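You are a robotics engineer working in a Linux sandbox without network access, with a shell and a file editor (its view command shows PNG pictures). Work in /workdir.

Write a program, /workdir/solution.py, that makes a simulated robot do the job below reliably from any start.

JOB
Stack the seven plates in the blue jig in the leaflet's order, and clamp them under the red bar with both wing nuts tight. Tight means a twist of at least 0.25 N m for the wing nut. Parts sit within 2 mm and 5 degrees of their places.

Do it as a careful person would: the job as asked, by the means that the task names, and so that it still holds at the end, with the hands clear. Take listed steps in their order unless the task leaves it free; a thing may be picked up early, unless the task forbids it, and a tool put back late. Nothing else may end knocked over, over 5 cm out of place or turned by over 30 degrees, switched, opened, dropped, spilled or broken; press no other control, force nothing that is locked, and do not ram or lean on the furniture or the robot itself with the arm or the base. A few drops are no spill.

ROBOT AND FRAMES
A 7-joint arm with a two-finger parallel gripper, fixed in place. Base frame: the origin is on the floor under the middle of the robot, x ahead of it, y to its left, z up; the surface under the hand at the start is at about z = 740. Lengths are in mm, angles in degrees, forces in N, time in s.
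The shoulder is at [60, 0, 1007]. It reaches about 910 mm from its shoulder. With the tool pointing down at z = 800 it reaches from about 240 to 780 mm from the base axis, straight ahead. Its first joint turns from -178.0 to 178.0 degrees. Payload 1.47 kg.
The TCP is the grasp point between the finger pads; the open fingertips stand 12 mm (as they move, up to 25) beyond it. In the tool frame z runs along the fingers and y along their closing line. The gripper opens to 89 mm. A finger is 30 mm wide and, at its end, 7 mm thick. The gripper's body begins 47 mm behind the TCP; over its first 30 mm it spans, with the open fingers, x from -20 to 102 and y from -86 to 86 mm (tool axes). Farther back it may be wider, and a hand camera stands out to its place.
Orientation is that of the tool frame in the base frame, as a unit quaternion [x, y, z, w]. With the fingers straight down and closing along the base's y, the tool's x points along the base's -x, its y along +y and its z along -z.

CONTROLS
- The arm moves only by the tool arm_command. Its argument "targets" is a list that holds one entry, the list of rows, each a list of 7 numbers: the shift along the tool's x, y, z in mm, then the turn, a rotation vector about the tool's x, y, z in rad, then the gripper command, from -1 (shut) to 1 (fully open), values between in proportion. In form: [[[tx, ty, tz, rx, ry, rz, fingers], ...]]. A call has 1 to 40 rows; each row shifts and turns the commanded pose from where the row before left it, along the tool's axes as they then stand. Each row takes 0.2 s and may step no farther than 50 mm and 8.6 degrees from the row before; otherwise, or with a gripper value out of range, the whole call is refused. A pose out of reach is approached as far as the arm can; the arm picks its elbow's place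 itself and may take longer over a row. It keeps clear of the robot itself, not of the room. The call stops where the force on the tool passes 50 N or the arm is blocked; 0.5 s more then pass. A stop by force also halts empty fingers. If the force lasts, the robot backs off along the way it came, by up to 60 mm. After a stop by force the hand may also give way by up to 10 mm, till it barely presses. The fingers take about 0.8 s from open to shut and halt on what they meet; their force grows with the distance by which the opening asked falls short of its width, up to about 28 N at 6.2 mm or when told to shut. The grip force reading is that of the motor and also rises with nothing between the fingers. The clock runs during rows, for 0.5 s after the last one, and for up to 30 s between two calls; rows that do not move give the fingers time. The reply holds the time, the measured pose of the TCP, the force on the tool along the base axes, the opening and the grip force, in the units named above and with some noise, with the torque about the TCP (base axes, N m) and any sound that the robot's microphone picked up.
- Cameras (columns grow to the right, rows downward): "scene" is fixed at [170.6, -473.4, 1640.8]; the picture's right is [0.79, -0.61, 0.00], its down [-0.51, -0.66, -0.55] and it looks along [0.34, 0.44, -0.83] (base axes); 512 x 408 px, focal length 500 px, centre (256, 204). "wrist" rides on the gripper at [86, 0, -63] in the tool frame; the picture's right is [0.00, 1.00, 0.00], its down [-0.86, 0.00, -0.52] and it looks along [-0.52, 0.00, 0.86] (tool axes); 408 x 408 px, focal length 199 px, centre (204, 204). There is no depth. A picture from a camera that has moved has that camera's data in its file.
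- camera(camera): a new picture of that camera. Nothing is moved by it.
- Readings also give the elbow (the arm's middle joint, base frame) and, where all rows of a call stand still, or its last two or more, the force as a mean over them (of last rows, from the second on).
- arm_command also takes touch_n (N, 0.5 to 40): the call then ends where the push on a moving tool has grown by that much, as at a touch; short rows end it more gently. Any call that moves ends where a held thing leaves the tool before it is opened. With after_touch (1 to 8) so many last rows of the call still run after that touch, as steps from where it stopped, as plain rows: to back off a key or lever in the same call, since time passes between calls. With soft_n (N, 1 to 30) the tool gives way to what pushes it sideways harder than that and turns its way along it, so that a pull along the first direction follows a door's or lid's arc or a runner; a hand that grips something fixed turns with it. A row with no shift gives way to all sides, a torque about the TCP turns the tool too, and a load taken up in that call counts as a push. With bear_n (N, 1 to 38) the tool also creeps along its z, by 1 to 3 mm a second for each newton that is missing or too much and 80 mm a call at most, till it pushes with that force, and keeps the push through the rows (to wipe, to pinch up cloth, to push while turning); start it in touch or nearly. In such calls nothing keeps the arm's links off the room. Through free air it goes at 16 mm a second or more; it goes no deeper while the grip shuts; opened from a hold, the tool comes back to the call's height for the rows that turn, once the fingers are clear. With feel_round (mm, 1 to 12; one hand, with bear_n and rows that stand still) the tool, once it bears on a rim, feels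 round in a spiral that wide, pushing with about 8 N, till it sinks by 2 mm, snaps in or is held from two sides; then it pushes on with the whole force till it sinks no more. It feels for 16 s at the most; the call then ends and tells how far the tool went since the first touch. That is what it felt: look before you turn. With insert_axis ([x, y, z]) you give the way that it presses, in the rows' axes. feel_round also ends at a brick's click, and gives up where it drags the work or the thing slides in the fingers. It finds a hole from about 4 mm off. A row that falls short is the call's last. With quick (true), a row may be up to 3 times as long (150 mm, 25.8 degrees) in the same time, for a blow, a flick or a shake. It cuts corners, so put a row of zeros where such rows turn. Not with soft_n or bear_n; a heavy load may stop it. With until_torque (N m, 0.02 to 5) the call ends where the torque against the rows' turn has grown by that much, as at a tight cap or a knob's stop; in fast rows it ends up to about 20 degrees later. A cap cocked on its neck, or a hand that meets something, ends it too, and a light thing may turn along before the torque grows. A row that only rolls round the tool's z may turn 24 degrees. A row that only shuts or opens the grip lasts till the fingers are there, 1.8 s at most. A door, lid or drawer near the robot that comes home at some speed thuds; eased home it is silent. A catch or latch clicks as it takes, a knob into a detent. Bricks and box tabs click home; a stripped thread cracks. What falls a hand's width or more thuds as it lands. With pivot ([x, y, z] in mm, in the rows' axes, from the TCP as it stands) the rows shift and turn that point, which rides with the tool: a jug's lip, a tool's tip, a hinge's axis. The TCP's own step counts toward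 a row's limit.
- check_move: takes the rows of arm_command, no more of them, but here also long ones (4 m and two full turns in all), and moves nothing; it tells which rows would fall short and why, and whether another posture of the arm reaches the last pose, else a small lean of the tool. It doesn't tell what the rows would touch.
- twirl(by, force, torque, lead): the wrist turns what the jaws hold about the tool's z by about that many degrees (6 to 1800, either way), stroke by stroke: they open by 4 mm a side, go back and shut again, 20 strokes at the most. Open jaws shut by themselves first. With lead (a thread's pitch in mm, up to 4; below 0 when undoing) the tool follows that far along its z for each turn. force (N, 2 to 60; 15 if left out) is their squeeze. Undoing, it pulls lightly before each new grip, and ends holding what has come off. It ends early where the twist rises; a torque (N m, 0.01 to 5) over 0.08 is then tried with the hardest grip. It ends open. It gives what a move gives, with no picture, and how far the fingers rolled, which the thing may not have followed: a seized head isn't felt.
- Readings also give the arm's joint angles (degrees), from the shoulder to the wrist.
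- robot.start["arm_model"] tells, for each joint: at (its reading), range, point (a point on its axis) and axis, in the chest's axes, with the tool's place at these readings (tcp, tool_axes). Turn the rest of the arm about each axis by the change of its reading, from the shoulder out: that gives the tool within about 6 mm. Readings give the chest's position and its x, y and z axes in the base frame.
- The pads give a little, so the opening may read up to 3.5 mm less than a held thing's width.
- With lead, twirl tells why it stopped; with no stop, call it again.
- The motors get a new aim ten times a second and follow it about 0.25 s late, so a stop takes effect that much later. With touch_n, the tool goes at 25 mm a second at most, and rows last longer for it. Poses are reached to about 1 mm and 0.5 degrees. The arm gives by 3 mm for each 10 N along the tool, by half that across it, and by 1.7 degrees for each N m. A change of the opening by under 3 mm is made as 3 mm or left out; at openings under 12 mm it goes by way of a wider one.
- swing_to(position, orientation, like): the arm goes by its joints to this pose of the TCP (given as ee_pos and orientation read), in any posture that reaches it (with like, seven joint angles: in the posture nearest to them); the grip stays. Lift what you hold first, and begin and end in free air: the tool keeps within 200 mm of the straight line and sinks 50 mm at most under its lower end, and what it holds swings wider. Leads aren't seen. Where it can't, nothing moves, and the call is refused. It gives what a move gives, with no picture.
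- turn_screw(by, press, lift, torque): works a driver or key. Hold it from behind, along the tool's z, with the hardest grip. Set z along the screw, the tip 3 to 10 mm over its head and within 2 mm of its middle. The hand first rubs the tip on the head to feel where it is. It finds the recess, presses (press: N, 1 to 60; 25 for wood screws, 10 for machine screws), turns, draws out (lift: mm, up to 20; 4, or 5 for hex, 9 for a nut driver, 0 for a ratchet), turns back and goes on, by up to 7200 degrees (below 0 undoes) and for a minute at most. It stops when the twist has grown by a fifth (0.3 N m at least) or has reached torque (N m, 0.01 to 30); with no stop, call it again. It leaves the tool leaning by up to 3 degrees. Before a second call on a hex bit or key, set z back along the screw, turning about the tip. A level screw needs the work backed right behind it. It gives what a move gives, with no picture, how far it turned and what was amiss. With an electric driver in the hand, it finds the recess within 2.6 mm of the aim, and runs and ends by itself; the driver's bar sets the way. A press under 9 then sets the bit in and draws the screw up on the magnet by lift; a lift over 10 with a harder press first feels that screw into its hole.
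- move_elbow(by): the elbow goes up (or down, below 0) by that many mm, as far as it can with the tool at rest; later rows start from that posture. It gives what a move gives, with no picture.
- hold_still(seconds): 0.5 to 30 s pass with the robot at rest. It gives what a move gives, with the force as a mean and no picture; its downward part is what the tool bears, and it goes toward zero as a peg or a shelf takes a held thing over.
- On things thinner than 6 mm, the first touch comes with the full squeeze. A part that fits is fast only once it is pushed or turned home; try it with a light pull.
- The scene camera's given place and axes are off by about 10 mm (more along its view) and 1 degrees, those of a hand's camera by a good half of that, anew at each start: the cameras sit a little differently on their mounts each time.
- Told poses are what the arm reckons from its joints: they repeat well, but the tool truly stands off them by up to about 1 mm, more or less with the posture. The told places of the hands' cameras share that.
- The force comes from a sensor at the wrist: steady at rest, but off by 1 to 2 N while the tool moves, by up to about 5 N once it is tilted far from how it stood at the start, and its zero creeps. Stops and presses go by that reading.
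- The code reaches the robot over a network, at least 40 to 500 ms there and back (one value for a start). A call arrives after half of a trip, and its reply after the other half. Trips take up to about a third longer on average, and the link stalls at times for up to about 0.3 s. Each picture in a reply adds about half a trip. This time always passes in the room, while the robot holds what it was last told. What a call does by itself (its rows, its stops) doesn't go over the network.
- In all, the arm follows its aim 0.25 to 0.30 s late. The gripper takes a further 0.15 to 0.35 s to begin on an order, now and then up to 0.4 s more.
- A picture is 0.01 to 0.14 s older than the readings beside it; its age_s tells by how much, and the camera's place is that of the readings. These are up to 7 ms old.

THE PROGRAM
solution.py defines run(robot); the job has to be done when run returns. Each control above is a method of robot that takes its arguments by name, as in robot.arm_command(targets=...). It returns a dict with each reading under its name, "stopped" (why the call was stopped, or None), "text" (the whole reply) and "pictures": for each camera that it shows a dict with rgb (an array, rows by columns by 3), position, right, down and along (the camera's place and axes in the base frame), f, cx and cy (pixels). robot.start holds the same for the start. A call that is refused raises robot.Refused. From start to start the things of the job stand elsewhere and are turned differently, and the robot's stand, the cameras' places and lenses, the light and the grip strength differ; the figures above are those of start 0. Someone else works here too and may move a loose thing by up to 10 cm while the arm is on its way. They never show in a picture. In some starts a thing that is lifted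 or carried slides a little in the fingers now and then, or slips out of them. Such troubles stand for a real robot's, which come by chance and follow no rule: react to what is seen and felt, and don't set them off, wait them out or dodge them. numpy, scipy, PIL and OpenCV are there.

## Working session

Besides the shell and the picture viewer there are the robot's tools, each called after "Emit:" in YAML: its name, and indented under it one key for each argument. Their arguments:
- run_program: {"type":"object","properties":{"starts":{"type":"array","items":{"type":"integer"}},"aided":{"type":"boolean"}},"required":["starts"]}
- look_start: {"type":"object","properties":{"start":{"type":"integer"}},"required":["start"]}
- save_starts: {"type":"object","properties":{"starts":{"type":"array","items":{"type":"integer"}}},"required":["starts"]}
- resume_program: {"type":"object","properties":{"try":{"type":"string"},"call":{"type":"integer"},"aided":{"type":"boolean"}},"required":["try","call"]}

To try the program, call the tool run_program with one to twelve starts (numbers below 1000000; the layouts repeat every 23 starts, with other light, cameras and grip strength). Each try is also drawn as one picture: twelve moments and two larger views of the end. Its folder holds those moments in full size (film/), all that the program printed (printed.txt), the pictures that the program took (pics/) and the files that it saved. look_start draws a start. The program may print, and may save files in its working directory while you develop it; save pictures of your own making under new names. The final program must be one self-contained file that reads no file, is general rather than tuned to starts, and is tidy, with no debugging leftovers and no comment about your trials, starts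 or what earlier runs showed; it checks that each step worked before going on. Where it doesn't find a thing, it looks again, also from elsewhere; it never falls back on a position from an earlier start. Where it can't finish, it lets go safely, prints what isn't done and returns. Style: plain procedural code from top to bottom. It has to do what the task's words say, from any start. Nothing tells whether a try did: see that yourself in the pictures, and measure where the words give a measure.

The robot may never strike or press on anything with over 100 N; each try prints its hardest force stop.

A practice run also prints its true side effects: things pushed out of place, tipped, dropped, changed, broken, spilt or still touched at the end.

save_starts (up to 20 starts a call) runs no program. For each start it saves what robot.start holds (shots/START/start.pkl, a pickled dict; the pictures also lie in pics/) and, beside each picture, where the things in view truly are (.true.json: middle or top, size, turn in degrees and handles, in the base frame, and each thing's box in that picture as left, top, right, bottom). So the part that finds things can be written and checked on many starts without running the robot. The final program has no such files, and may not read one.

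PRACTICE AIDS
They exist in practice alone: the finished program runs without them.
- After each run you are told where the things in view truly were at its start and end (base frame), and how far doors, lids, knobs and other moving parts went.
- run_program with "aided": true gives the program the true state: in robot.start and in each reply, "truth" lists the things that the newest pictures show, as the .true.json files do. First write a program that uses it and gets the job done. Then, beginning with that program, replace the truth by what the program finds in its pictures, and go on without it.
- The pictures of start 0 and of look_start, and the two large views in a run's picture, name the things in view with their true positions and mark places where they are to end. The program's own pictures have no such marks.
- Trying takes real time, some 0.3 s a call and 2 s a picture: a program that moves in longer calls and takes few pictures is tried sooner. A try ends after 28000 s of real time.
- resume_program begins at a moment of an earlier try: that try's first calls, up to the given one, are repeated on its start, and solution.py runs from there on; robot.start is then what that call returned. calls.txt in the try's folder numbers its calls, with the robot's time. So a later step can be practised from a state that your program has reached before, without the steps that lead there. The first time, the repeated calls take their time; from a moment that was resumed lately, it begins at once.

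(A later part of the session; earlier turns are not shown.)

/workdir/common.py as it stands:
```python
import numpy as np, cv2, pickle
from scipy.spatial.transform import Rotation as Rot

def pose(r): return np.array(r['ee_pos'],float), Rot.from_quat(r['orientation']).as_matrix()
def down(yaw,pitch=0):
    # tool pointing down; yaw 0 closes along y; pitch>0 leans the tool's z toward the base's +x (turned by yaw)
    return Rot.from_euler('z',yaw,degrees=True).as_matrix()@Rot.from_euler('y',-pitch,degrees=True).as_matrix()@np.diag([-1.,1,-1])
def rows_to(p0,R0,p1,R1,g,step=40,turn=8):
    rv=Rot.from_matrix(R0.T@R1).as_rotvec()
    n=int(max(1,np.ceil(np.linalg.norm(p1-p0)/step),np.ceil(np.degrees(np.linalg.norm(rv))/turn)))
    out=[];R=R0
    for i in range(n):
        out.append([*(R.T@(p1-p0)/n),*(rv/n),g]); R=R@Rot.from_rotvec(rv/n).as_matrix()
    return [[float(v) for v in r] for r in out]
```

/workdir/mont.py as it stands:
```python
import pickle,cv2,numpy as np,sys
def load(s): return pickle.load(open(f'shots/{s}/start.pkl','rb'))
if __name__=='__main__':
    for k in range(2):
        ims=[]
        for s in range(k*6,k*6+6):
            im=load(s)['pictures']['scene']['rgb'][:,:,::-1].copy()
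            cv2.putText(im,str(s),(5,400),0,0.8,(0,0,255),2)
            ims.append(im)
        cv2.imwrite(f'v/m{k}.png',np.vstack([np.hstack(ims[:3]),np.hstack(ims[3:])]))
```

```bash
cd /workdir && ls -R runs/004_start0 | head -80; cat runs/004_start0/calls.txt | cut -c1-200 | head -10; grep -E "ee_pos|joint ang|elbow|out of" runs/004_start0/printed.txt | cut -c1-200; python3 - <<'E'
import pickle,cv2,numpy as np
S=pickle.load(open('runs/004_start0/shots.pkl','rb'))
ims=[list(s['pictures'].values())[0]['rgb'][:,:408,::-1] for s in S]
print(len(ims), S[0].keys())
ims=[cv2.rotate(i,cv2.ROTATE_180) for i in ims]
cv2.imwrite('v/a.png',np.vstack([np.hstack([cv2.resize(i,None,fx=2,fy=2,interpolation=cv2.INTER_CUBIC) for i in r]) for r in ([ims[4],ims[3]],[ims[5],ims[6]])]))
cv2.imwrite('v/b.png',np.vstack([np.hstack([cv2.resize(i,None,fx=2,fy=2,interpolation=cv2.INTER_CUBIC) for i in r]) for r in ([ims[7],ims[8]],[ims[9],ims[11]])]))
for s in S[:12]:
  for t in s['truth']:
    if 'plate' not in t['name'] or 'rest' in t['name']: print(t)
E
```

```text
runs/004_start0:
calls.txt
film
film.png
pics
printed.txt
shots.pkl
solution.py

runs/004_start0/film:
00_0s.png
01_6s.png
02_6s.png
03_11s.png
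04_18s.png
05_18s.png
06_24s.png
07_24s.png
08_30s.png
09_35s.png
10_35s.png
11_35s.png

runs/004_start0/pics:
000_scene.json
000_scene.png
000_wrist.json
000_wrist.png
002_wrist.json
002_wrist.png
004_wrist.json
004_wrist.png
007_wrist.json
007_wrist.png
009_wrist.json
009_wrist.png
011_wrist.json
011_wrist.png
014_wrist.json
014_wrist.png
016_wrist.json
016_wrist.png
018_wrist.json
018_wrist.png
021_wrist.json
021_wrist.png
023_wrist.json
023_wrist.png
025_wrist.json
025_wrist.png
028_wrist.json
028_wrist.png
030_wrist.json
030_wrist.png
032_wrist.json
032_wrist.png
035_wrist.json
035_wrist.png
037_wrist.json
037_wrist.png
039_wrist.json
039_wrist.png
041_wrist.json
041_wrist.png
042_scene.json
042_scene.png
1 2.0 s arm_command
2 2.2 s camera
3 4.0 s arm_command
4 4.1 s camera
5 5.5 s arm_command
6 5.8 s camera
7 7.5 s arm_command
8 7.7 s camera
9 9.5 s arm_command
10 9.7 s camera
ee_pos: [519.9, 9.6, 1000.4]
joint angles: [61.8, -5.4, -58.6, 114.4, -4.9, 68.8, -175.0]
elbow: [99.1, -22.2, 1301.0]
chest axes: [[1.0, 0.0, 0.0], [0.0, 1.0, 0.0], [0.0, 0.0, 1.0]] [] ['stopped', 'text', 'time_s', 'ee_pos', 'orientation', 'contact_force', 'ft_torque', 'opening', 'grip_force', 'joint angles', 'elbow'
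ee_pos: [600.5, 10.3, 949.7]
joint angles: [126.4, -27.9, -114.6, 101.2, -27.1, 68.4, -160.6]
elbow: [191.2, -96.9, 1256.0]
chest axes: [[1.0, 0.0, 0.0], [0.0, 1.0, 0.0], [0.0, 0.0, 1.0]] [] ['stopped', 'text', 'time_s', 'ee_pos', 'orientation', 'contact_force', 'ft_torque', 'opening', 'grip_force', 'joint angles', 'elbow'
ee_pos: [639.9, 9.2, 1000.4]
joint angles: [114.9, -18.2, -107.5, 109.6, -25.9, 47.0, -161.3]
elbow: [150.0, -75.9, 1280.2]
chest axes: [[1.0, 0.0, 0.0], [0.0, 1.0, 0.0], [0.0, 0.0, 1.0]] [] ['stopped', 'text', 'time_s', 'ee_pos', 'orientation', 'contact_force', 'ft_torque', 'opening', 'grip_force', 'joint angles', 'elbow'
ee_pos: [700.9, -88.5, 939.7]
joint angles: [122.5, -33.1, -123.1, 102.7, -38.4, 37.3, -164.9]
elbow: [196.0, -131.0, 1237.0]
chest axes: [[1.0, -0.0001, 0.0], [0.0001, 1.0, 0.0], [0.0, 0.0, 1.0]] [] ['stopped', 'text', 'time_s', 'ee_pos', 'orientation', 'contact_force', 'ft_torque', 'opening', 'grip_force', 'joint angles', 
ee_pos: [700.6, 99.0, 940.3]
joint angles: [144.1, -31.5, -126.3, 101.4, -46.2, 41.0, -140.4]
elbow: [229.9, -70.9, 1241.0]
chest axes: [[1.0, 0.0, 0.0], [0.0, 1.0, 0.0], [0.0, 0.0, 1.0]] [] ['stopped', 'text', 'time_s', 'ee_pos', 'orientation', 'contact_force', 'ft_torque', 'opening', 'grip_force', 'joint angles', 'elbow'
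ee_pos: [679.0, 100.2, 869.8]
joint angles: [146.5, -32.8, -132.7, 109.4, -54.1, 31.1, -133.0]
elbow: [239.0, -72.0, 1234.1]
chest axes: [[1.0, 0.0, 0.0], [0.0, 1.0, 0.0], [0.0, 0.0, 1.0]] [] ['stopped', 'text', 'time_s', 'ee_pos', 'orientation', 'contact_force', 'ft_torque', 'opening', 'grip_force', 'joint angles', 'elbow'
ee_pos: [681.2, -88.5, 870.5]
joint angles: [123.7, -35.2, -128.9, 110.2, -46.4, 27.5, -158.5]
elbow: [202.8, -140.1, 1227.0]
chest axes: [[1.0, 0.0, 0.0], [0.0, 1.0, 0.0], [0.0, 0.0, 1.0]] [] ['stopped', 'text', 'time_s', 'ee_pos', 'orientation', 'contact_force', 'ft_torque', 'opening', 'grip_force', 'joint angles', 'elbow'
ee_pos: [614.6, 12.9, 900.0]
joint angles: [132.2, -33.2, -120.6, 101.4, -31.7, 63.8, -157.8]
elbow: [216.1, -105.0, 1238.0]
chest axes: [[1.0, 0.0001, 0.0], [-0.0001, 1.0, 0.0001], [0.0, -0.0001, 1.0]] [] ['stopped', 'text', 'time_s', 'ee_pos', 'orientation', 'contact_force', 'ft_torque', 'opening', 'grip_force', 'joint an
ee_pos: [614.6, 11.5, 849.8]
joint angles: [134.7, -37.0, -124.8, 103.9, -35.6, 58.5, -155.6]
elbow: [231.8, -112.0, 1223.1]
chest axes: [[1.0, 0.0, 0.0], [0.0, 1.0, 0.0], [0.0, 0.0, 1.0]] [] ['stopped', 'text', 'time_s', 'ee_pos', 'orientation', 'contact_force', 'ft_torque', 'opening', 'grip_force', 'joint angles', 'elbow'
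ee_pos: [560.4, 13.0, 821.1]
joint angles: [129.0, -17.7, -134.3, 137.4, -61.3, 9.9, -130.5]
elbow: [166.9, -72.9, 1275.0]
chest axes: [[1.0, 0.0, 0.0], [0.0, 1.0, 0.0], [0.0, 0.0, 1.0]] [] ['stopped', 'text', 'time_s', 'ee_pos', 'orientation', 'contact_force', 'ft_torque', 'opening', 'grip_force', 'joint angles', 'elbow'
ee_pos: [560.2, 13.5, 899.8]
joint angles: [119.0, -24.1, -111.5, 115.2, -25.9, 58.3, -160.1]
elbow: [169.0, -96.0, 1267.2]
chest axes: [[1.0, 0.0, 0.0], [0.0, 1.0, 0.0], [0.0, 0.0, 1.0]] [] ['stopped', 'text', 'time_s', 'ee_pos', 'orientation', 'contact_force', 'ft_torque', 'opening', 'grip_force', 'joint angles', 'elbow'
ee_pos: [586.5, 12.9, 885.5]
joint angles: [122.9, -95.4, -67.9, 104.5, -89.4, 112.4, -175.7]
elbow: [259.9, -220.0, 999.1]
out of reach, approached as far as the arm can: row 6 (row 6: joint 7 at its end (1 is at the shoulder); short by 2.0 mm and 3.0 degrees)
chest axes: [[1.0, -0.0002, 0.0], [0.0002, 1.0, -0.0001], [0.0, 0.0001, 1.0]] [] ['stopped', 'text', 'time_s', 'ee_pos', 'orientation', 'contact_force', 'ft_torque', 'opening', 'grip_force', 'joint an
ee_pos: [559.6, 13.0, 899.3]
joint angles: [120.3, -94.4, -66.5, 109.5, -86.6, 114.1, -130.2]
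elbow: [250.0, -228.9, 1004.8]
chest axes: [[1.0, 0.0, 0.0], [0.0, 1.0, 0.0], [0.0, 0.0, 1.0]] [] ['stopped', 'text', 'time_s', 'ee_pos', 'orientation', 'contact_force', 'ft_torque', 'opening', 'grip_force', 'joint angles', 'elbow'
ee_pos: [459.3, -70.3, 850.5]
joint angles: [91.6, -98.3, -72.4, 132.5, -84.1, 108.4, -136.4]
elbow: [118.0, -290.9, 980.0]
chest axes: [[1.0, -0.0001, 0.0], [0.0001, 1.0, 0.0], [0.0, 0.0, 1.0]] [] ['stopped', 'text', 'time_s', 'ee_pos', 'orientation', 'contact_force', 'ft_torque', 'opening', 'grip_force', 'joint angles', 
ee_pos: [460.4, -107.8, 789.9]
joint angles: [84.4, -96.3, -83.1, 133.0, -89.9, 99.2, -142.9]
elbow: [83.1, -295.9, 981.0]
chest axes: [[1.0, 0.0, 0.0], [0.0, 1.0, 0.0], [0.0, 0.0, 1.0]] [] ['stopped', 'text', 'time_s', 'ee_pos', 'orientation', 'contact_force', 'ft_torque', 'opening', 'grip_force', 'joint angles', 'elbow'
ee_pos: [517.4, -250.5, 847.2]
joint angles: [89.0, -92.2, -75.9, 107.9, -88.0, 104.4, -175.4]
elbow: [105.9, -294.0, 1008.1]
out of reach, approached as far as the arm can: row 5 (row 5: joint 7 at its end (1 is at the shoulder); short by 10.0 mm and 1.0 degrees)
chest axes: [[1.0, -0.0001, -0.0001], [0.0001, 1.0, 0.0], [0.0001, 0.0, 1.0]] [] ['stopped', 'text', 'time_s', 'ee_pos', 'orientation', 'contact_force', 'ft_torque', 'opening', 'grip_force', 'joint an
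ee_pos: [516.7, -251.6, 840.7]
joint angles: [88.7, -92.5, -76.7, 108.2, -88.5, 103.8, -175.5]
elbow: [105.1, -294.1, 1006.0]
out of reach, approached as far as the arm can: row 1 (row 1: joint 7 at its end (1 is at the shoulder); short by 24.0 mm and 1.0 degrees)
chest axes: [[1.0, 0.0, 0.0], [0.0, 1.0, 0.0], [0.0, 0.0, 1.0]] [] ['stopped', 'text', 'time_s', 'ee_pos', 'orientation', 'contact_force', 'ft_torque', 'opening', 'grip_force', 'joint angles', 'elbow'
ee_pos: [515.5, -254.8, 849.7]
joint angles: [88.7, -91.8, -75.9, 107.7, -87.6, 104.3, -175.4]
elbow: [103.9, -294.0, 1011.2]
out of reach, approached as far as the arm can: row 1 (row 1: joint 7 at its end (1 is at the shoulder); short by 21.0 mm and 1.0 degrees)
chest axes: [[1.0, 0.0, 0.0], [0.0, 1.0, 0.0], [0.0, 0.0, 1.0]] [] ['stopped', 'text', 'time_s', 'ee_pos', 'orientation', 'contact_force', 'ft_torque', 'opening', 'grip_force', 'joint angles', 'elbow'
19 dict_keys(['stopped', 'text', 'taken', 'truth', 'pictures'])
{'name': 'clamp bar', 'centre': [546.0, -378.0, 759.0], 'size': [180.0, 24.0, 10.0], 'yaw': 13.0, 'tilt': 0, 'foot_top_z': [754.0, 764.0]}
{'name': 'wing nut', 'centre': [459.0, -39.0, 750.0], 'size': [42.0, 19.0, 21.0], 'yaw': 155.0, 'tilt': 0, 'foot_top_z': [740.0, 761.0]}
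{'name': 'wing nut', 'centre': [461.0, -108.0, 750.0], 'size': [42.0, 19.0, 21.0], 'yaw': 28.0, 'tilt': 0, 'foot_top_z': [740.0, 761.0]}
{'name': 'plate rest', 'centre': [488.0, 150.0, 747.0], 'size': [236.0, 72.0, 14.0], 'yaw': -86.0, 'tilt': 0, 'foot_top_z': [740.0, 754.0]}
{'name': 'leaflet', 'centre': [780.0, -2.0, 873.0], 'size': [420.0, 193.0, 265.0], 'yaw': -87.0, 'tilt': 0, 'foot_top_z': [740.0, 1005.0]}
{'name': 'plate rest', 'centre': [526.0, -290.0, 747.0], 'size': [236.0, 72.0, 14.0], 'yaw': -77.0, 'tilt': 0, 'foot_top_z': [740.0, 754.0]}
{'name': 'clamp bar', 'centre': [546.0, -378.0, 759.0], 'size': [180.0, 24.0, 10.0], 'yaw': 13.0, 'tilt': 0, 'foot_top_z': [754.0, 764.0]}
{'name': 'wing nut', 'centre': [459.0, -39.0, 750.0], 'size': [42.0, 19.0, 21.0], 'yaw': 155.0, 'tilt': 0, 'foot_top_z': [740.0, 761.0]}
{'name': 'wing nut', 'centre': [461.0, -108.0, 750.0], 'size': [42.0, 19.0, 21.0], 'yaw': 28.0, 'tilt': 0, 'foot_top_z': [740.0, 761.0]}
{'name': 'leaflet', 'centre': [780.0, -2.0, 873.0], 'size': [420.0, 193.0, 265.0], 'yaw': -87.0, 'tilt': 0, 'foot_top_z': [740.0, 1005.0]}
{'name': 'plate rest', 'centre': [488.0, 150.0, 747.0], 'size': [236.0, 72.0, 14.0], 'yaw': -86.0, 'tilt': 0, 'foot_top_z': [740.0, 754.0]}
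{'name': 'plate rest', 'centre': [526.0, -290.0, 747.0], 'size': [236.0, 72.0, 14.0], 'yaw': -77.0, 'tilt': 0, 'foot_top_z': [740.0, 754.0]}
{'name': 'clamp bar', 'centre': [546.0, -378.0, 759.0], 'size': [180.0, 24.0, 10.0], 'yaw': 13.0, 'tilt': 0, 'foot_top_z': [754.0, 764.0]}
{'name': 'wing nut', 'centre': [459.0, -39.0, 750.0], 'size': [42.0, 19.0, 21.0], 'yaw': 155.0, 'tilt': 0, 'foot_top_z': [740.0, 761.0]}
{'name': 'wing nut', 'centre': [461.0, -108.0, 750.0], 'size': [42.0, 19.0, 21.0], 'yaw': 28.0, 'tilt': 0, 'foot_top_z': [740.0, 761.0]}
{'name': 'leaflet', 'centre': [780.0, -2.0, 873.0], 'size': [420.0, 193.0, 265.0], 'yaw': -87.0, 'tilt': 0, 'foot_top_z': [740.0, 1005.0]}
{'name': 'plate rest', 'centre': [488.0, 150.0, 747.0], 'size': [236.0, 72.0, 14.0], 'yaw': -86.0, 'tilt': 0, 'foot_top_z': [740.0, 754.0]}
{'name': 'plate rest', 'centre': [526.0, -290.0, 747.0], 'size': [236.0, 72.0, 14.0], 'yaw': -77.0, 'tilt': 0, 'foot_top_z': [740.0, 754.0]}
{'name': 'clamp bar', 'centre': [546.0, -378.0, 759.0], 'size': [180.0, 24.0, 10.0], 'yaw': 13.0, 'tilt': 0, 'foot_top_z': [754.0, 764.0]}
{'name': 'wing nut', 'centre': [459.0, -39.0, 750.0], 'size': [42.0, 19.0, 21.0], 'yaw': 155.0, 'tilt': 0, 'foot_top_z': [740.0, 761.0]}
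{'name': 'wing nut', 'centre': [461.0, -108.0, 750.0], 'size': [42.0, 19.0, 21.0], 'yaw': 28.0, 'tilt': 0, 'foot_top_z': [740.0, 761.0]}
{'name': 'leaflet', 'centre': [780.0, -2.0, 873.0], 'size': [420.0, 193.0, 265.0], 'yaw': -87.0, 'tilt': 0, 'foot_top_z': [740.0, 1005.0]}
{'name': 'plate rest', 'centre': [526.0, -290.0, 747.0], 'size': [236.0, 72.0, 14.0], 'yaw': -77.0, 'tilt': 0, 'foot_top_z': [740.0, 754.0]}
{'name': 'plate rest', 'centre': [488.0, 150.0, 747.0], 'size': [236.0, 72.0, 14.0], 'yaw': -86.0, 'tilt': 0, 'foot_top_z': [740.0, 754.0]}
{'name': 'clamp bar', 'centre': [546.0, -378.0, 759.0], 'size': [180.0, 24.0, 10.0], 'yaw': 13.0, 'tilt': 0, 'foot_top_z': [754.0, 764.0]}
{'name': 'wing nut', 'centre': [459.0, -39.0, 750.0], 'size': [42.0, 19.0, 21.0], 'yaw': 155.0, 'tilt': 0, 'foot_top_z': [740.0, 761.0]}
{'name': 'wing nut', 'centre': [461.0, -108.0, 750.0], 'size': [42.0, 19.0, 21.0], 'yaw': 28.0, 'tilt': 0, 'foot_top_z': [740.0, 761.0]}
{'name': 'leaflet', 'centre': [780.0, -2.0, 873.0], 'size': [420.0, 193.0, 265.0], 'yaw': -87.0, 'tilt': 0, 'foot_top_z': [740.0, 1005.0]}
{'name': 'plate rest', 'centre': [488.0, 150.0, 747.0], 'size': [236.0, 72.0, 14.0], 'yaw': -86.0, 'tilt': 0, 'foot_top_z': [740.0, 754.0]}
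{'name': 'clamp bar', 'centre': [546.0, -378.0, 759.0], 'size': [180.0, 24.0, 10.0], 'yaw': 13.0, 'tilt': 0, 'foot_top_z': [754.0, 764.0]}
{'name': 'wing nut', 'centre': [459.0, -39.0, 750.0], 'size': [42.0, 19.0, 21.0], 'yaw': 155.0, 'tilt': 0, 'foot_top_z': [740.0, 761.0]}
{'name': 'wing nut', 'centre': [461.0, -108.0, 750.0], 'size': [42.0, 19.0, 21.0], 'yaw': 28.0, 'tilt': 0, 'foot_top_z': [740.0, 761.0]}
{'name': 'leaflet', 'centre': [780.0, -2.0, 873.0], 'size': [420.0, 193.0, 265.0], 'yaw': -87.0, 'tilt': 0, 'foot_top_z': [740.0, 1005.0]}
{'name': 'plate rest', 'centre': [488.0, 150.0, 747.0], 'size': [236.0, 72.0, 14.0], 'yaw': -86.0, 'tilt': 0, 'foot_top_z': [740.0, 754.0]}
{'name': 'plate rest', 'centre': [526.0, -290.0, 747.0], 'size': [236.0, 72.0, 14.0], 'yaw': -77.0, 'tilt': 0, 'foot_top_z': [740.0, 754.0]}
{'name': 'clamp bar', 'centre': [546.0, -378.0, 759.0], 'size': [180.0, 24.0, 10.0], 'yaw': 13.0, 'tilt': 0, 'foot_top_z': [754.0, 764.0]}
{'name': 'wing nut', 'centre': [459.0, -39.0, 750.0], 'size': [42.0, 19.0, 21.0], 'yaw': 155.0, 'tilt': 0, 'foot_top_z': [740.0, 761.0]}
{'name': 'wing nut', 'centre': [461.0, -108.0, 750.0], 'size': [42.0, 19.0, 21.0], 'yaw': 28.0, 'tilt': 0, 'foot_top_z': [740.0, 761.0]}
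{'name': 'leaflet', 'centre': [780.0, -2.0, 873.0], 'size': [420.0, 193.0, 265.0], 'yaw': -87.0, 'tilt': 0, 'foot_top_z': [740.0, 1005.0]}
{'name': 'plate rest', 'centre': [526.0, -290.0, 747.0], 'size': [236.0, 72.0, 14.0], 'yaw': -77.0, 'tilt': 0, 'foot_top_z': [740.0, 754.0]}
{'name': 'plate rest', 'centre': [488.0, 150.0, 747.0], 'size': [236.0, 72.0, 14.0], 'yaw': -86.0, 'tilt': 0, 'foot_top_z': [740.0, 754.0]}
{'name': 'clamp bar', 'centre': [546.0, -378.0, 759.0], 'size': [180.0, 24.0, 10.0], 'yaw': 13.0, 'tilt': 0, 'foot_top_z': [754.0, 764.0]}
{'name': 'wing nut', 'centre': [459.0, -39.0, 750.0], 'size': [42.0, 19.0, 21.0], 'yaw': 155.0, 'tilt': 0, 'foot_top_z': [740.0, 761.0]}
{'name': 'wing nut', 'centre': [461.0, -108.0, 750.0], 'size': [42.0, 19.0, 21.0], 'yaw': 28.0, 'tilt': 0, 'foot_top_z': [740.0, 761.0]}
{'name': 'leaflet', 'centre': [780.0, -2.0, 873.0], 'size': [420.0, 193.0, 265.0], 'yaw': -87.0, 'tilt': 0, 'foot_top_z': [740.0, 1005.0]}
{'name': 'plate rest', 'centre': [488.0, 150.0, 747.0], 'size': [236.0, 72.0, 14.0], 'yaw': -86.0, 'tilt': 0, 'foot_top_z': [740.0, 754.0]}
{'name': 'plate rest', 'centre': [526.0, -290.0, 747.0], 'size': [236.0, 72.0, 14.0], 'yaw': -77.0, 'tilt': 0, 'foot_top_z': [740.0, 754.0]}
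{'name': 'clamp bar', 'centre': [546.0, -378.0, 759.0], 'size': [180.0, 24.0, 10.0], 'yaw': 13.0, 'tilt': 0, 'foot_top_z': [754.0, 764.0]}
{'name': 'wing nut', 'centre': [459.0, -39.0, 750.0], 'size': [42.0, 19.0, 21.0], 'yaw': 155.0, 'tilt': 0, 'foot_top_z': [740.0, 761.0]}
{'name': 'wing nut', 'centre': [461.0, -108.0, 750.0], 'size': [42.0, 19.0, 21.0], 'yaw': 28.0, 'tilt': 0, 'foot_top_z': [740.0, 761.0]}
{'name': 'leaflet', 'centre': [780.0, -2.0, 873.0], 'size': [420.0, 193.0, 265.0], 'yaw': -87.0, 'tilt': 0, 'foot_top_z': [740.0, 1005.0]}
{'name': 'plate rest', 'centre': [488.0, 150.0, 747.0], 'size': [236.0, 72.0, 14.0], 'yaw': -86.0, 'tilt': 0, 'foot_top_z': [740.0, 754.0]}
{'name': 'plate rest', 'centre': [526.0, -290.0, 747.0], 'size': [236.0, 72.0, 14.0], 'yaw': -77.0, 'tilt': 0, 'foot_top_z': [740.0, 754.0]}
{'name': 'clamp bar', 'centre': [546.0, -378.0, 759.0], 'size': [180.0, 24.0, 10.0], 'yaw': 13.0, 'tilt': 0, 'foot_top_z': [754.0, 764.0]}
{'name': 'wing nut', 'centre': [459.0, -39.0, 750.0], 'size': [42.0, 19.0, 21.0], 'yaw': 155.0, 'tilt': 0, 'foot_top_z': [740.0, 761.0]}
{'name': 'wing nut', 'centre': [461.0, -108.0, 750.0], 'size': [42.0, 19.0, 21.0], 'yaw': 28.0, 'tilt': 0, 'foot_top_z': [740.0, 761.0]}
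{'name': 'plate rest', 'centre': [488.0, 150.0, 747.0], 'size': [236.0, 72.0, 14.0], 'yaw': -86.0, 'tilt': 0, 'foot_top_z': [740.0, 754.0]}
{'name': 'leaflet', 'centre': [780.0, -2.0, 873.0], 'size': [420.0, 193.0, 265.0], 'yaw': -87.0, 'tilt': 0, 'foot_top_z': [740.0, 1005.0]}
{'name': 'plate rest', 'centre': [526.0, -290.0, 747.0], 'size': [236.0, 72.0, 14.0], 'yaw': -77.0, 'tilt': 0, 'foot_top_z': [740.0, 754.0]}
{'name': 'clamp bar', 'centre': [546.0, -378.0, 759.0], 'size': [180.0, 24.0, 10.0], 'yaw': 13.0, 'tilt': 0, 'foot_top_z': [754.0, 764.0]}
{'name': 'wing nut', 'centre': [459.0, -39.0, 750.0], 'size': [42.0, 19.0, 21.0], 'yaw': 155.0, 'tilt': 0, 'foot_top_z': [740.0, 761.0]}
{'name': 'wing nut', 'centre': [461.0, -108.0, 750.0], 'size': [42.0, 19.0, 21.0], 'yaw': 28.0, 'tilt': 0, 'foot_top_z': [740.0, 761.0]}
{'name': 'plate rest', 'centre': [488.0, 150.0, 747.0], 'size': [236.0, 72.0, 14.0], 'yaw': -86.0, 'tilt': 0, 'foot_top_z': [740.0, 754.0]}
{'name': 'leaflet', 'centre': [780.0, -2.0, 873.0], 'size': [420.0, 193.0, 265.0], 'yaw': -87.0, 'tilt': 0, 'foot_top_z': [740.0, 1005.0]}
{'name': 'plate rest', 'centre': [526.0, -290.0, 747.0], 'size': [236.0, 72.0, 14.0], 'yaw': -77.0, 'tilt': 0, 'foot_top_z': [740.0, 754.0]}
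{'name': 'clamp bar', 'centre': [546.0, -378.0, 759.0], 'size': [180.0, 24.0, 10.0], 'yaw': 13.0, 'tilt': 0, 'foot_top_z': [754.0, 764.0]}
{'name': 'wing nut', 'centre': [459.0, -39.0, 750.0], 'size': [42.0, 19.0, 21.0], 'yaw': 155.0, 'tilt': 0, 'foot_top_z': [740.0, 761.0]}
{'name': 'wing nut', 'centre': [461.0, -108.0, 750.0], 'size': [42.0, 19.0, 21.0], 'yaw': 28.0, 'tilt': 0, 'foot_top_z': [740.0, 761.0]}
{'name': 'leaflet', 'centre': [780.0, -2.0, 873.0], 'size': [420.0, 193.0, 265.0], 'yaw': -87.0, 'tilt': 0, 'foot_top_z': [740.0, 1005.0]}
{'name': 'plate rest', 'centre': [488.0, 150.0, 747.0], 'size': [236.0, 72.0, 14.0], 'yaw': -86.0, 'tilt': 0, 'foot_top_z': [740.0, 754.0]}
{'name': 'plate rest', 'centre': [526.0, -290.0, 747.0], 'size': [236.0, 72.0, 14.0], 'yaw': -77.0, 'tilt': 0, 'foot_top_z': [740.0, 754.0]}
```

View /workdir/v/a.png

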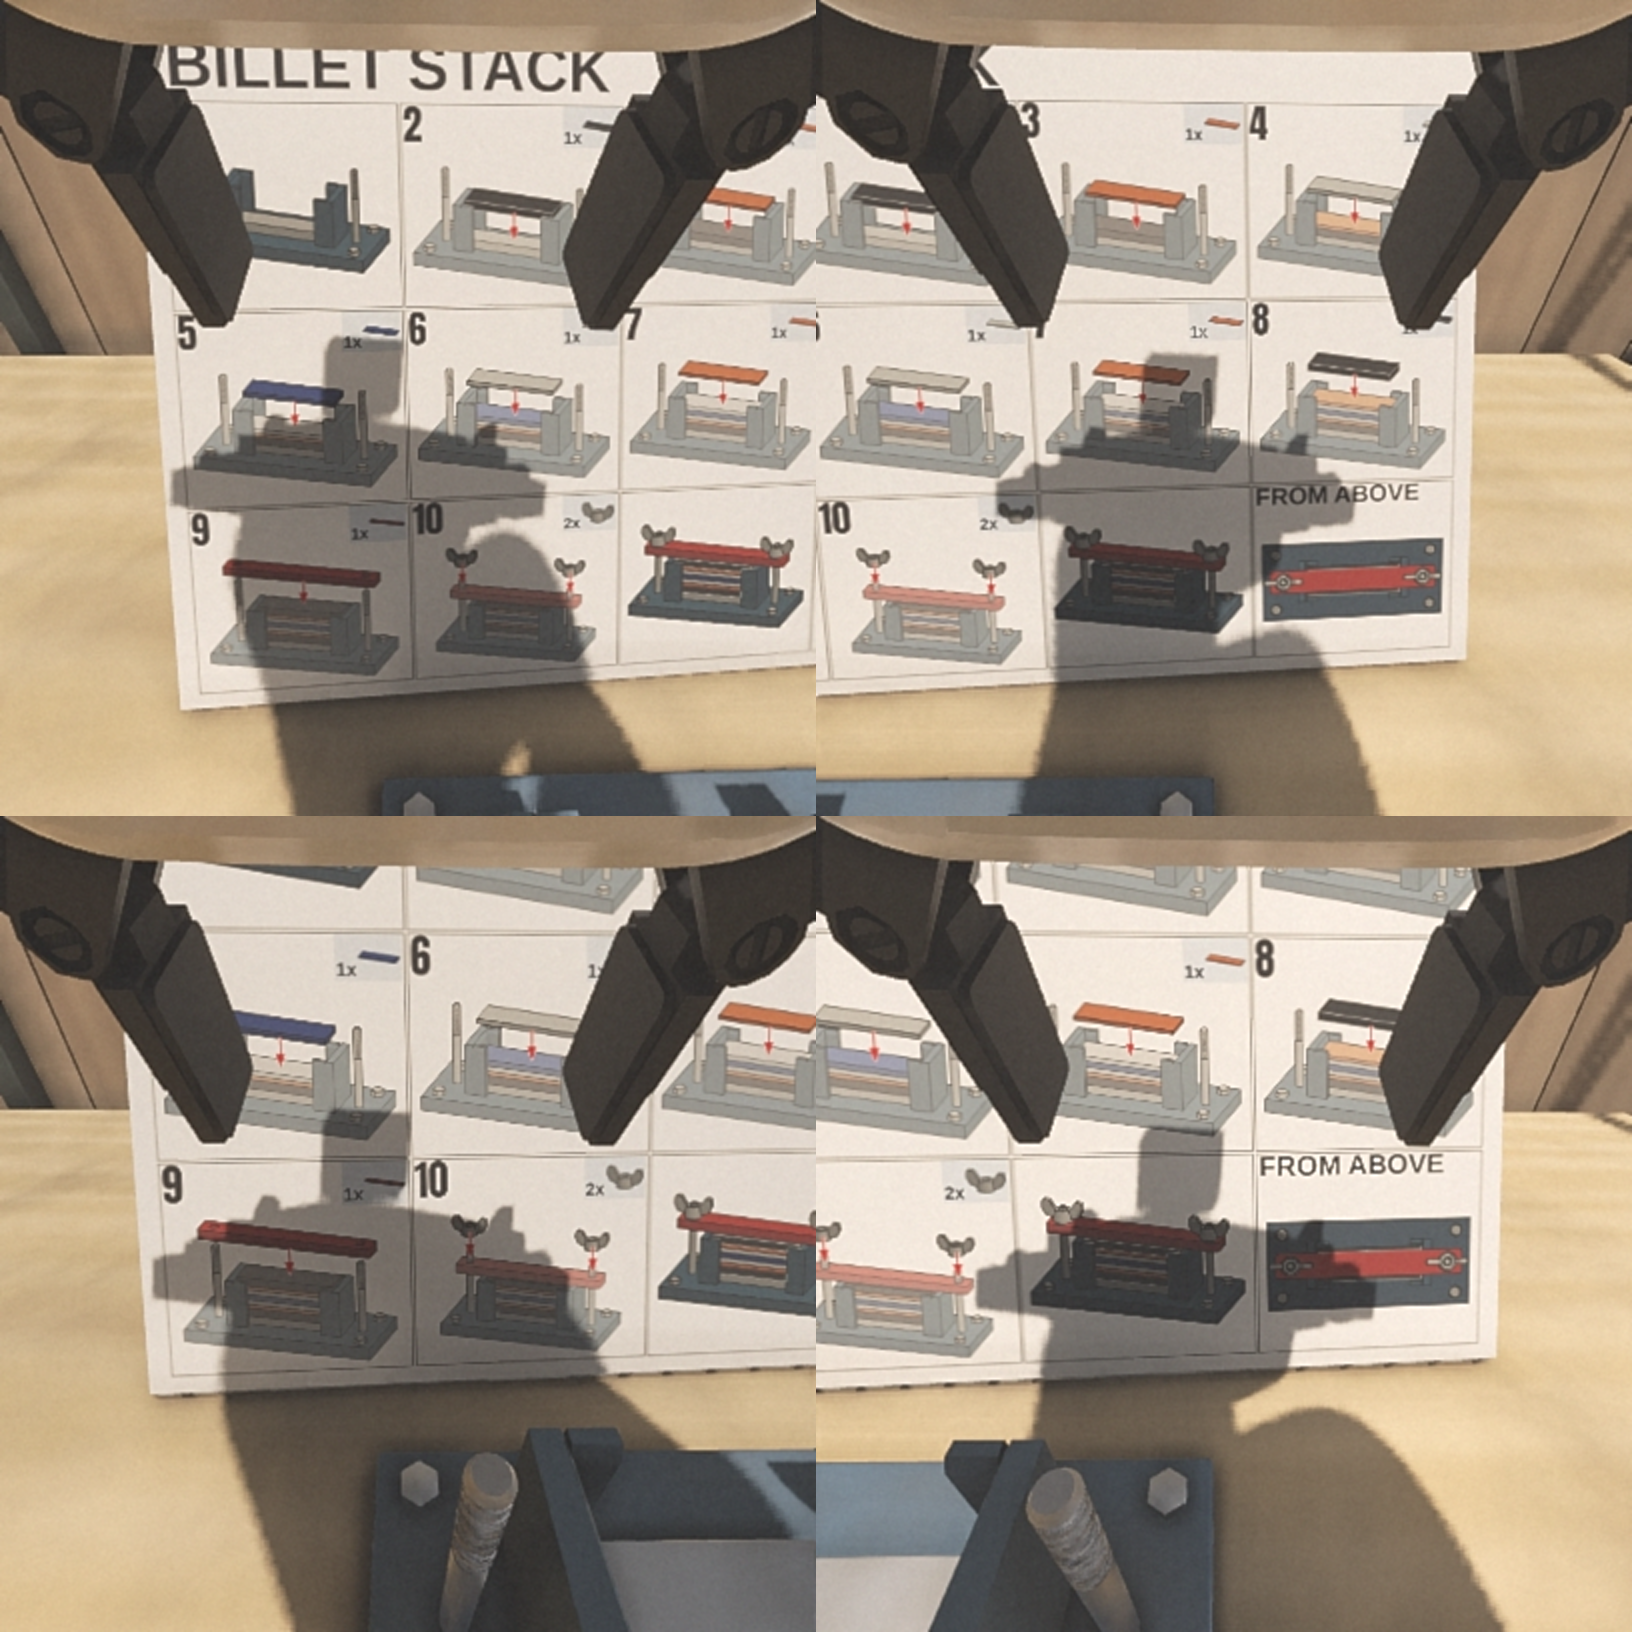

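View /workdir/v/b.png

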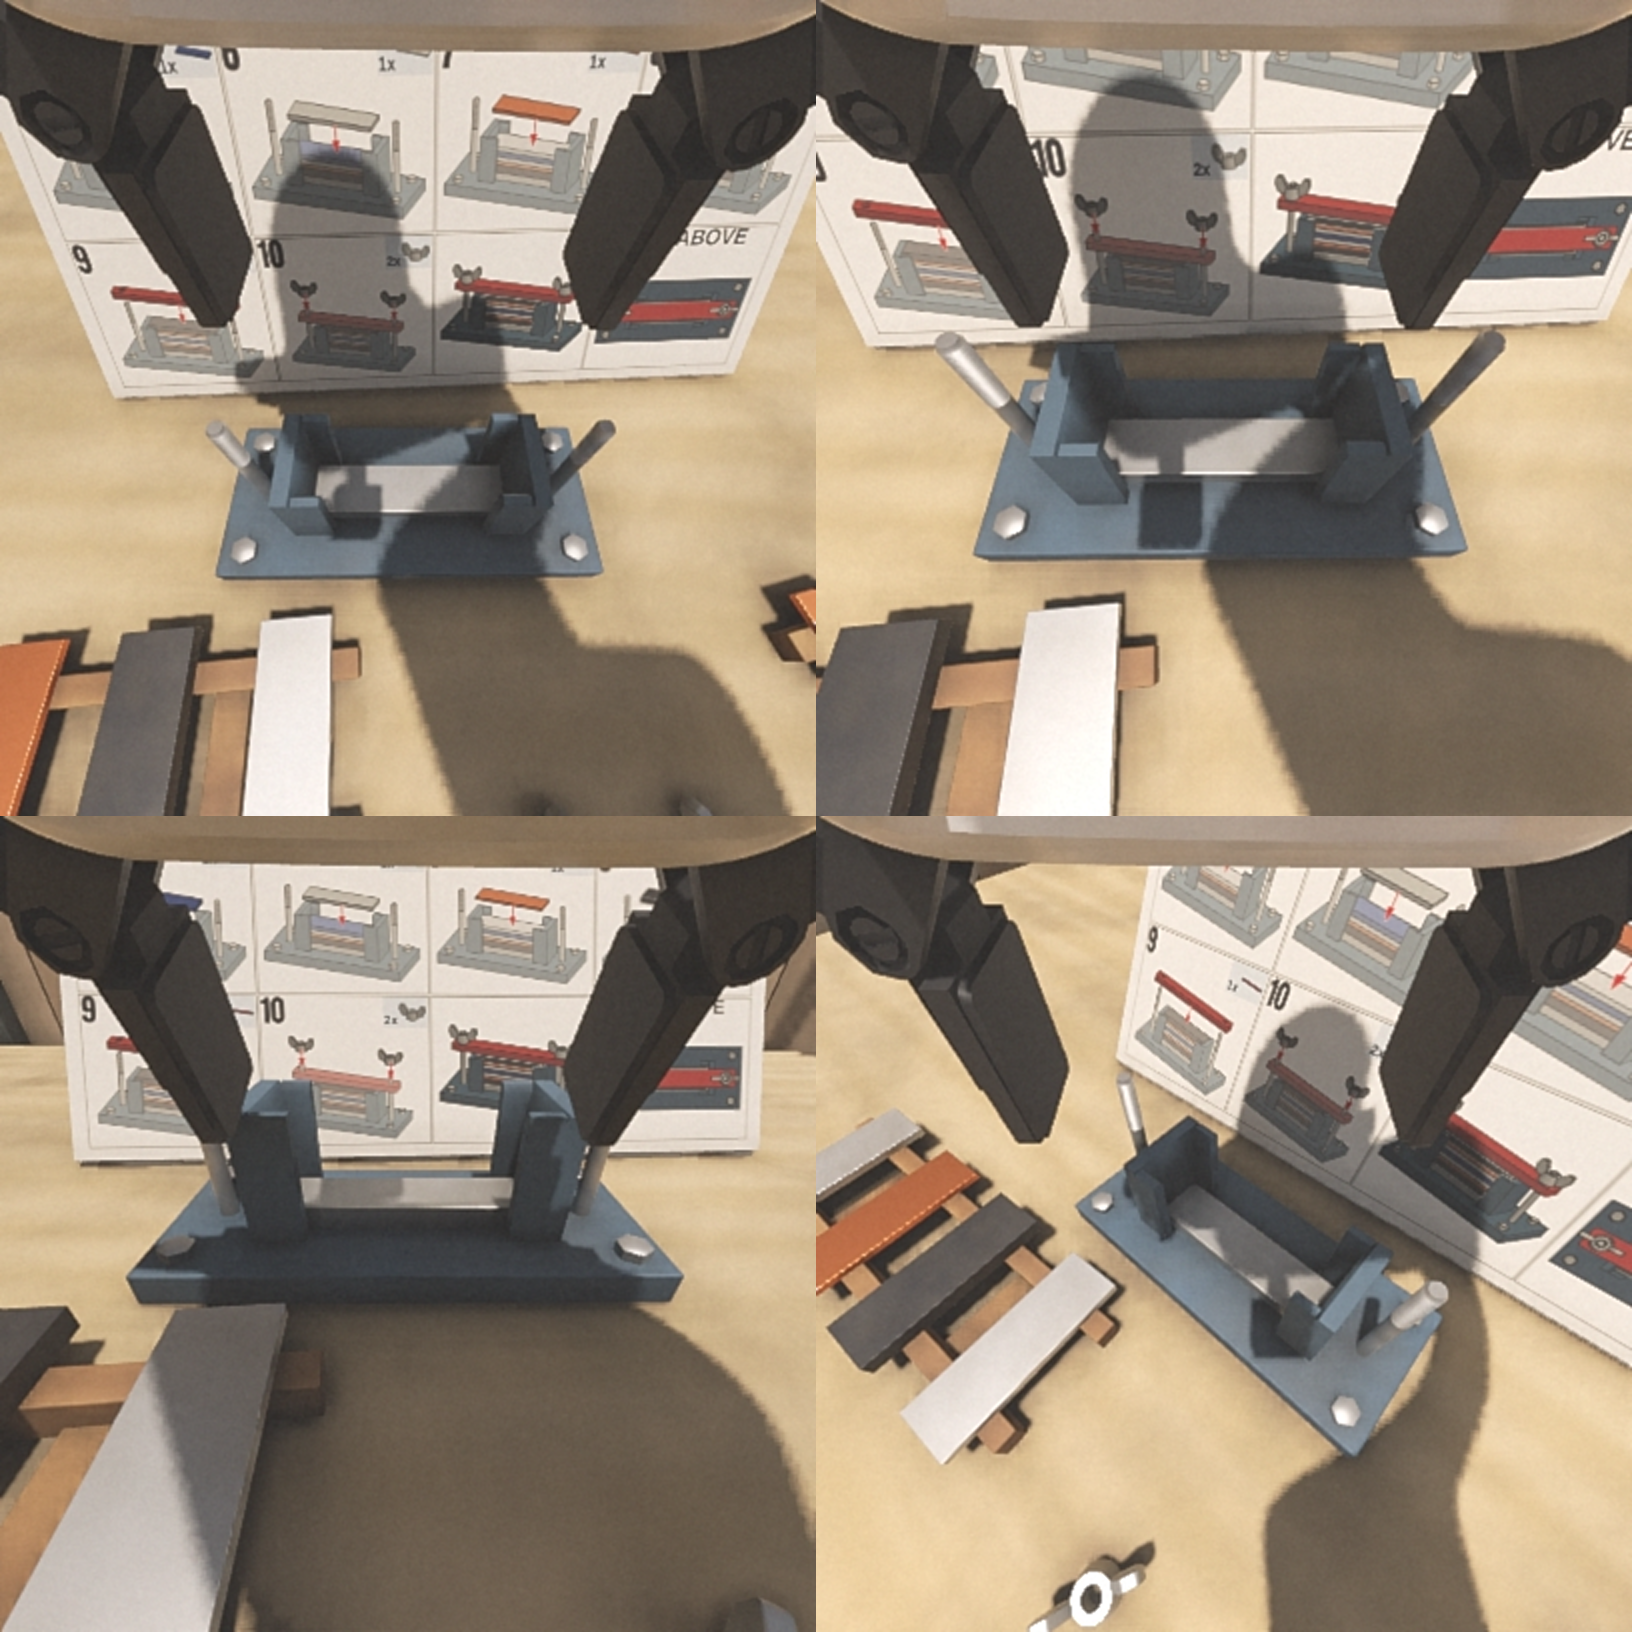

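View /workdir/runs/004_start0/film.png

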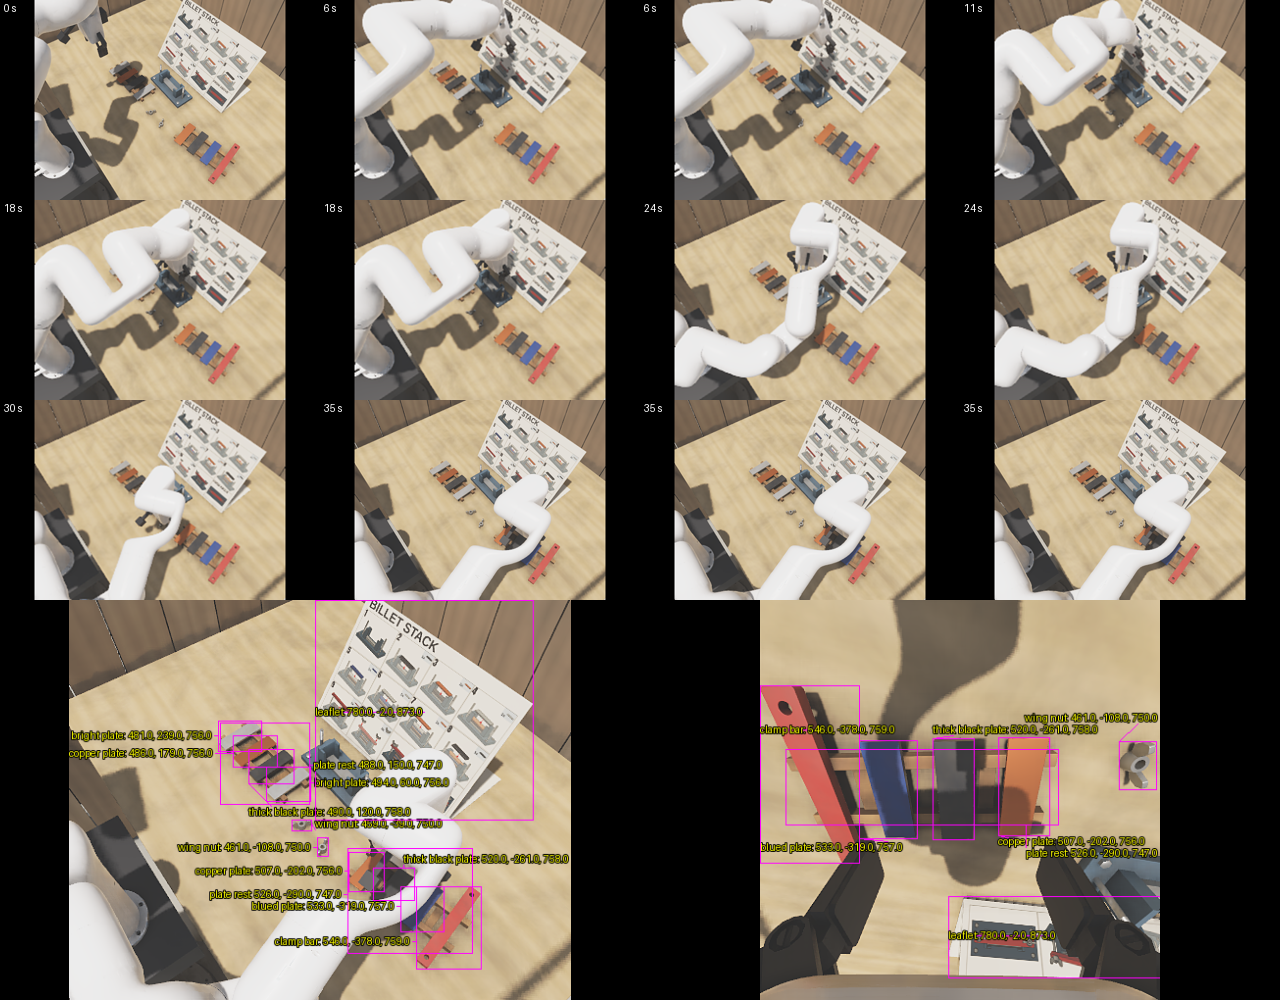

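```bash
cd /workdir && cat > reach.py <<'E'
from mont import *
from common import *
import json
def things(s):
    T={}
    for c in ('scene','wrist'):
        for t in json.load(open(f'shots/{s}/pics/000_{c}.true.json'))['things']:
            T[(t['name'],tuple(t['centre']))]=t
    return list(T.values())
def stretch(p,R):
    z=R[:,2]; c=p-246.8*z-np.array([60,0,1007.])
    a=c@z; r=np.linalg.norm(c-a*z)
    return np.hypot(a,r-76)
if __name__=='__main__':
  for s in (0,5,16):
    m=load(s)['arm_model']; P=np.array(m['point'])
    print(np.linalg.norm(P[3]-P[0]),np.linalg.norm(P[4]-P[3]),np.linalg.norm(P[6]-P[5]),np.linalg.norm(np.array(m['tcp'])-P[6]))
  for s in range(23):
    out=[]
    for t in things(s):
        if 'rest' in t['name'] or 'leaf' in t['name']: continue
        p=np.array(t['centre'])+[0,0,15]
        yaw=t['yaw'] if 'nut' not in t['name'] else np.degrees(np.arctan2(p[1],p[0]-60))
        for lean in range(0,70):
            if stretch(p,down(yaw-180,-lean))<640: break
        if lean: out.append(f"{t['name'][:6]}:{lean}(r{np.hypot(p[0]-60,p[1]):.0f},off{yaw-np.degrees(np.arctan2(p[1],p[0]-60)):.0f})")
    print(s,*out)
E
python3 reach.py
```

```text
297.69583470381303 351.19152894111784 123.22990708427888 149.80043391125406
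297.6115085140358 351.16812212955773 123.26301148357521 149.8
297.7147292291734 351.1001851323921 123.24337710400505 149.8
0
1 bright:7(r736,off-39) blued :8(r740,off40) clamp :24(r781,off44)
2 bright:2(r721,off-33)
3 bright:15(r764,off-34) copper:5(r733,off-31) clamp :4(r727,off38)
4
5
6 blued :2(r722,off9) clamp :5(r733,off14)
7 blued :1(r720,off12) clamp :5(r735,off17)
8 blued :13(r762,off28) thick :5(r735,off24) clamp :24(r792,off32)
9 blued :6(r734,off43) clamp :23(r776,off46)
10
11 blued :7(r738,off37) clamp :21(r776,off41)
12
13
14
15 bright:3(r722,off-41) clamp :8(r733,off56)
16 blued :19(r765,off48) thick :3(r723,off44) clamp :52(r810,off50)
17 wing n:9(r751,off0)
18 clamp :69(r766,off68)
19
20 clamp :10(r741,off50) wing n:2(r724,off0) wing n:2(r723,off0)
21 blued :1(r717,off48) clamp :19(r762,off51)
22 clamp :3(r725,off23)
```

```bash
cd /workdir && cp common.py solution.py && cat >> solution.py <<'E'
def run(robot):
    r=robot.start
    shots=[]
    def show(tag):
        print(tag,r['time_s'],r['ee_pos'],r['orientation'],r['contact_force'],r['opening'],r['grip_force'],r['joint angles'],r['stopped'],[k for k in r if k.startswith('out')])
    def go(p,R,g=1,**kw):
        nonlocal r
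        p0,R0=pose(r)
        rows=rows_to(p0,R0,np.array(p,float),R,g)
        r=robot.arm_command(targets=[rows],**kw); show('go')
    def grip(g):
        nonlocal r
        r=robot.arm_command(targets=[[[0,0,0,0,0,0,g]]]); show('grip')
    def snap(tag):
        c=robot.camera(camera='wrist'); shots.append((tag,{k:v for k,v in r.items() if k!='truth'},c['pictures']['wrist']))
    q=Rot.from_matrix(down(-180)).as_quat().tolist()
    r=robot.swing_to(position=[480,0,1050],orientation=q,like=[0,-10,0,100,0,100,0]); show('swing'); print(r['text'])
    snap('high')
    for i in range(3):
        r=robot.arm_command(targets=[[[0,0,0,0,0,0,1]]*2]); show('zero')
    for i in range(3):
        r=robot.arm_command(targets=[[[0.3,0,0,0,0,0,1]]]); show('x0.3')
    go([560,13,920],down(-180)); snap('jig')
    go([580,13,870],down(-180,-10)); snap('jig')
    go([615,13,900],down(-135)); snap('jig')
    go([615,13,900],down(-90)); snap('jig')
    go([615,13,860],down(-90)); snap('jig')
    go([615,-10,870],down(-90,-20)); snap('jig')
    go([615,70,870],down(-90,15)); snap('jig')
    go([615,13,900],down(-45)); snap('jig')
    go([615,13,900],down(-150))
    go([615,13,900],down(-225)); snap('jig')
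    go([615,13,900],down(-270)); snap('jig')
    go([615,13,860],down(-270)); snap('jig')
    go([615,40,870],down(-270,-20)); snap('jig')
    go([615,13,900],down(-315)); snap('jig')
    go([460,-108,850],down(-270)); snap('nut')
    go([460,-108,790],down(-242)); snap('nut')
    go([460,-108,790],down(-152)); snap('nut')
    go([460,-108,775],down(-152)); snap('nut')
    go([460,-108,850],down(-152)); snap('nut')
    go([546,-378,850],down(-167)); snap('bar')
    go([546,-378,800],down(-167)); snap('bar')
    go([546,-378,850],down(-100)); snap('bar')
    go([400,-250,830],down(-180)); snap('fing')
    for g in (1,0.5,0.1,-0.28,-0.55,-1):
        grip(g); snap('fing')
        go([400,-250,772],down(-180),g)
        go([400,-250,742],down(-180),g,touch_n=3)
        r=robot.hold_still(seconds=0.5); show('still')
        go([400,-250,830],down(-180),g)
    pickle.dump(shots,open('shots.pkl','wb'))
E
```

```text
(no output)
```

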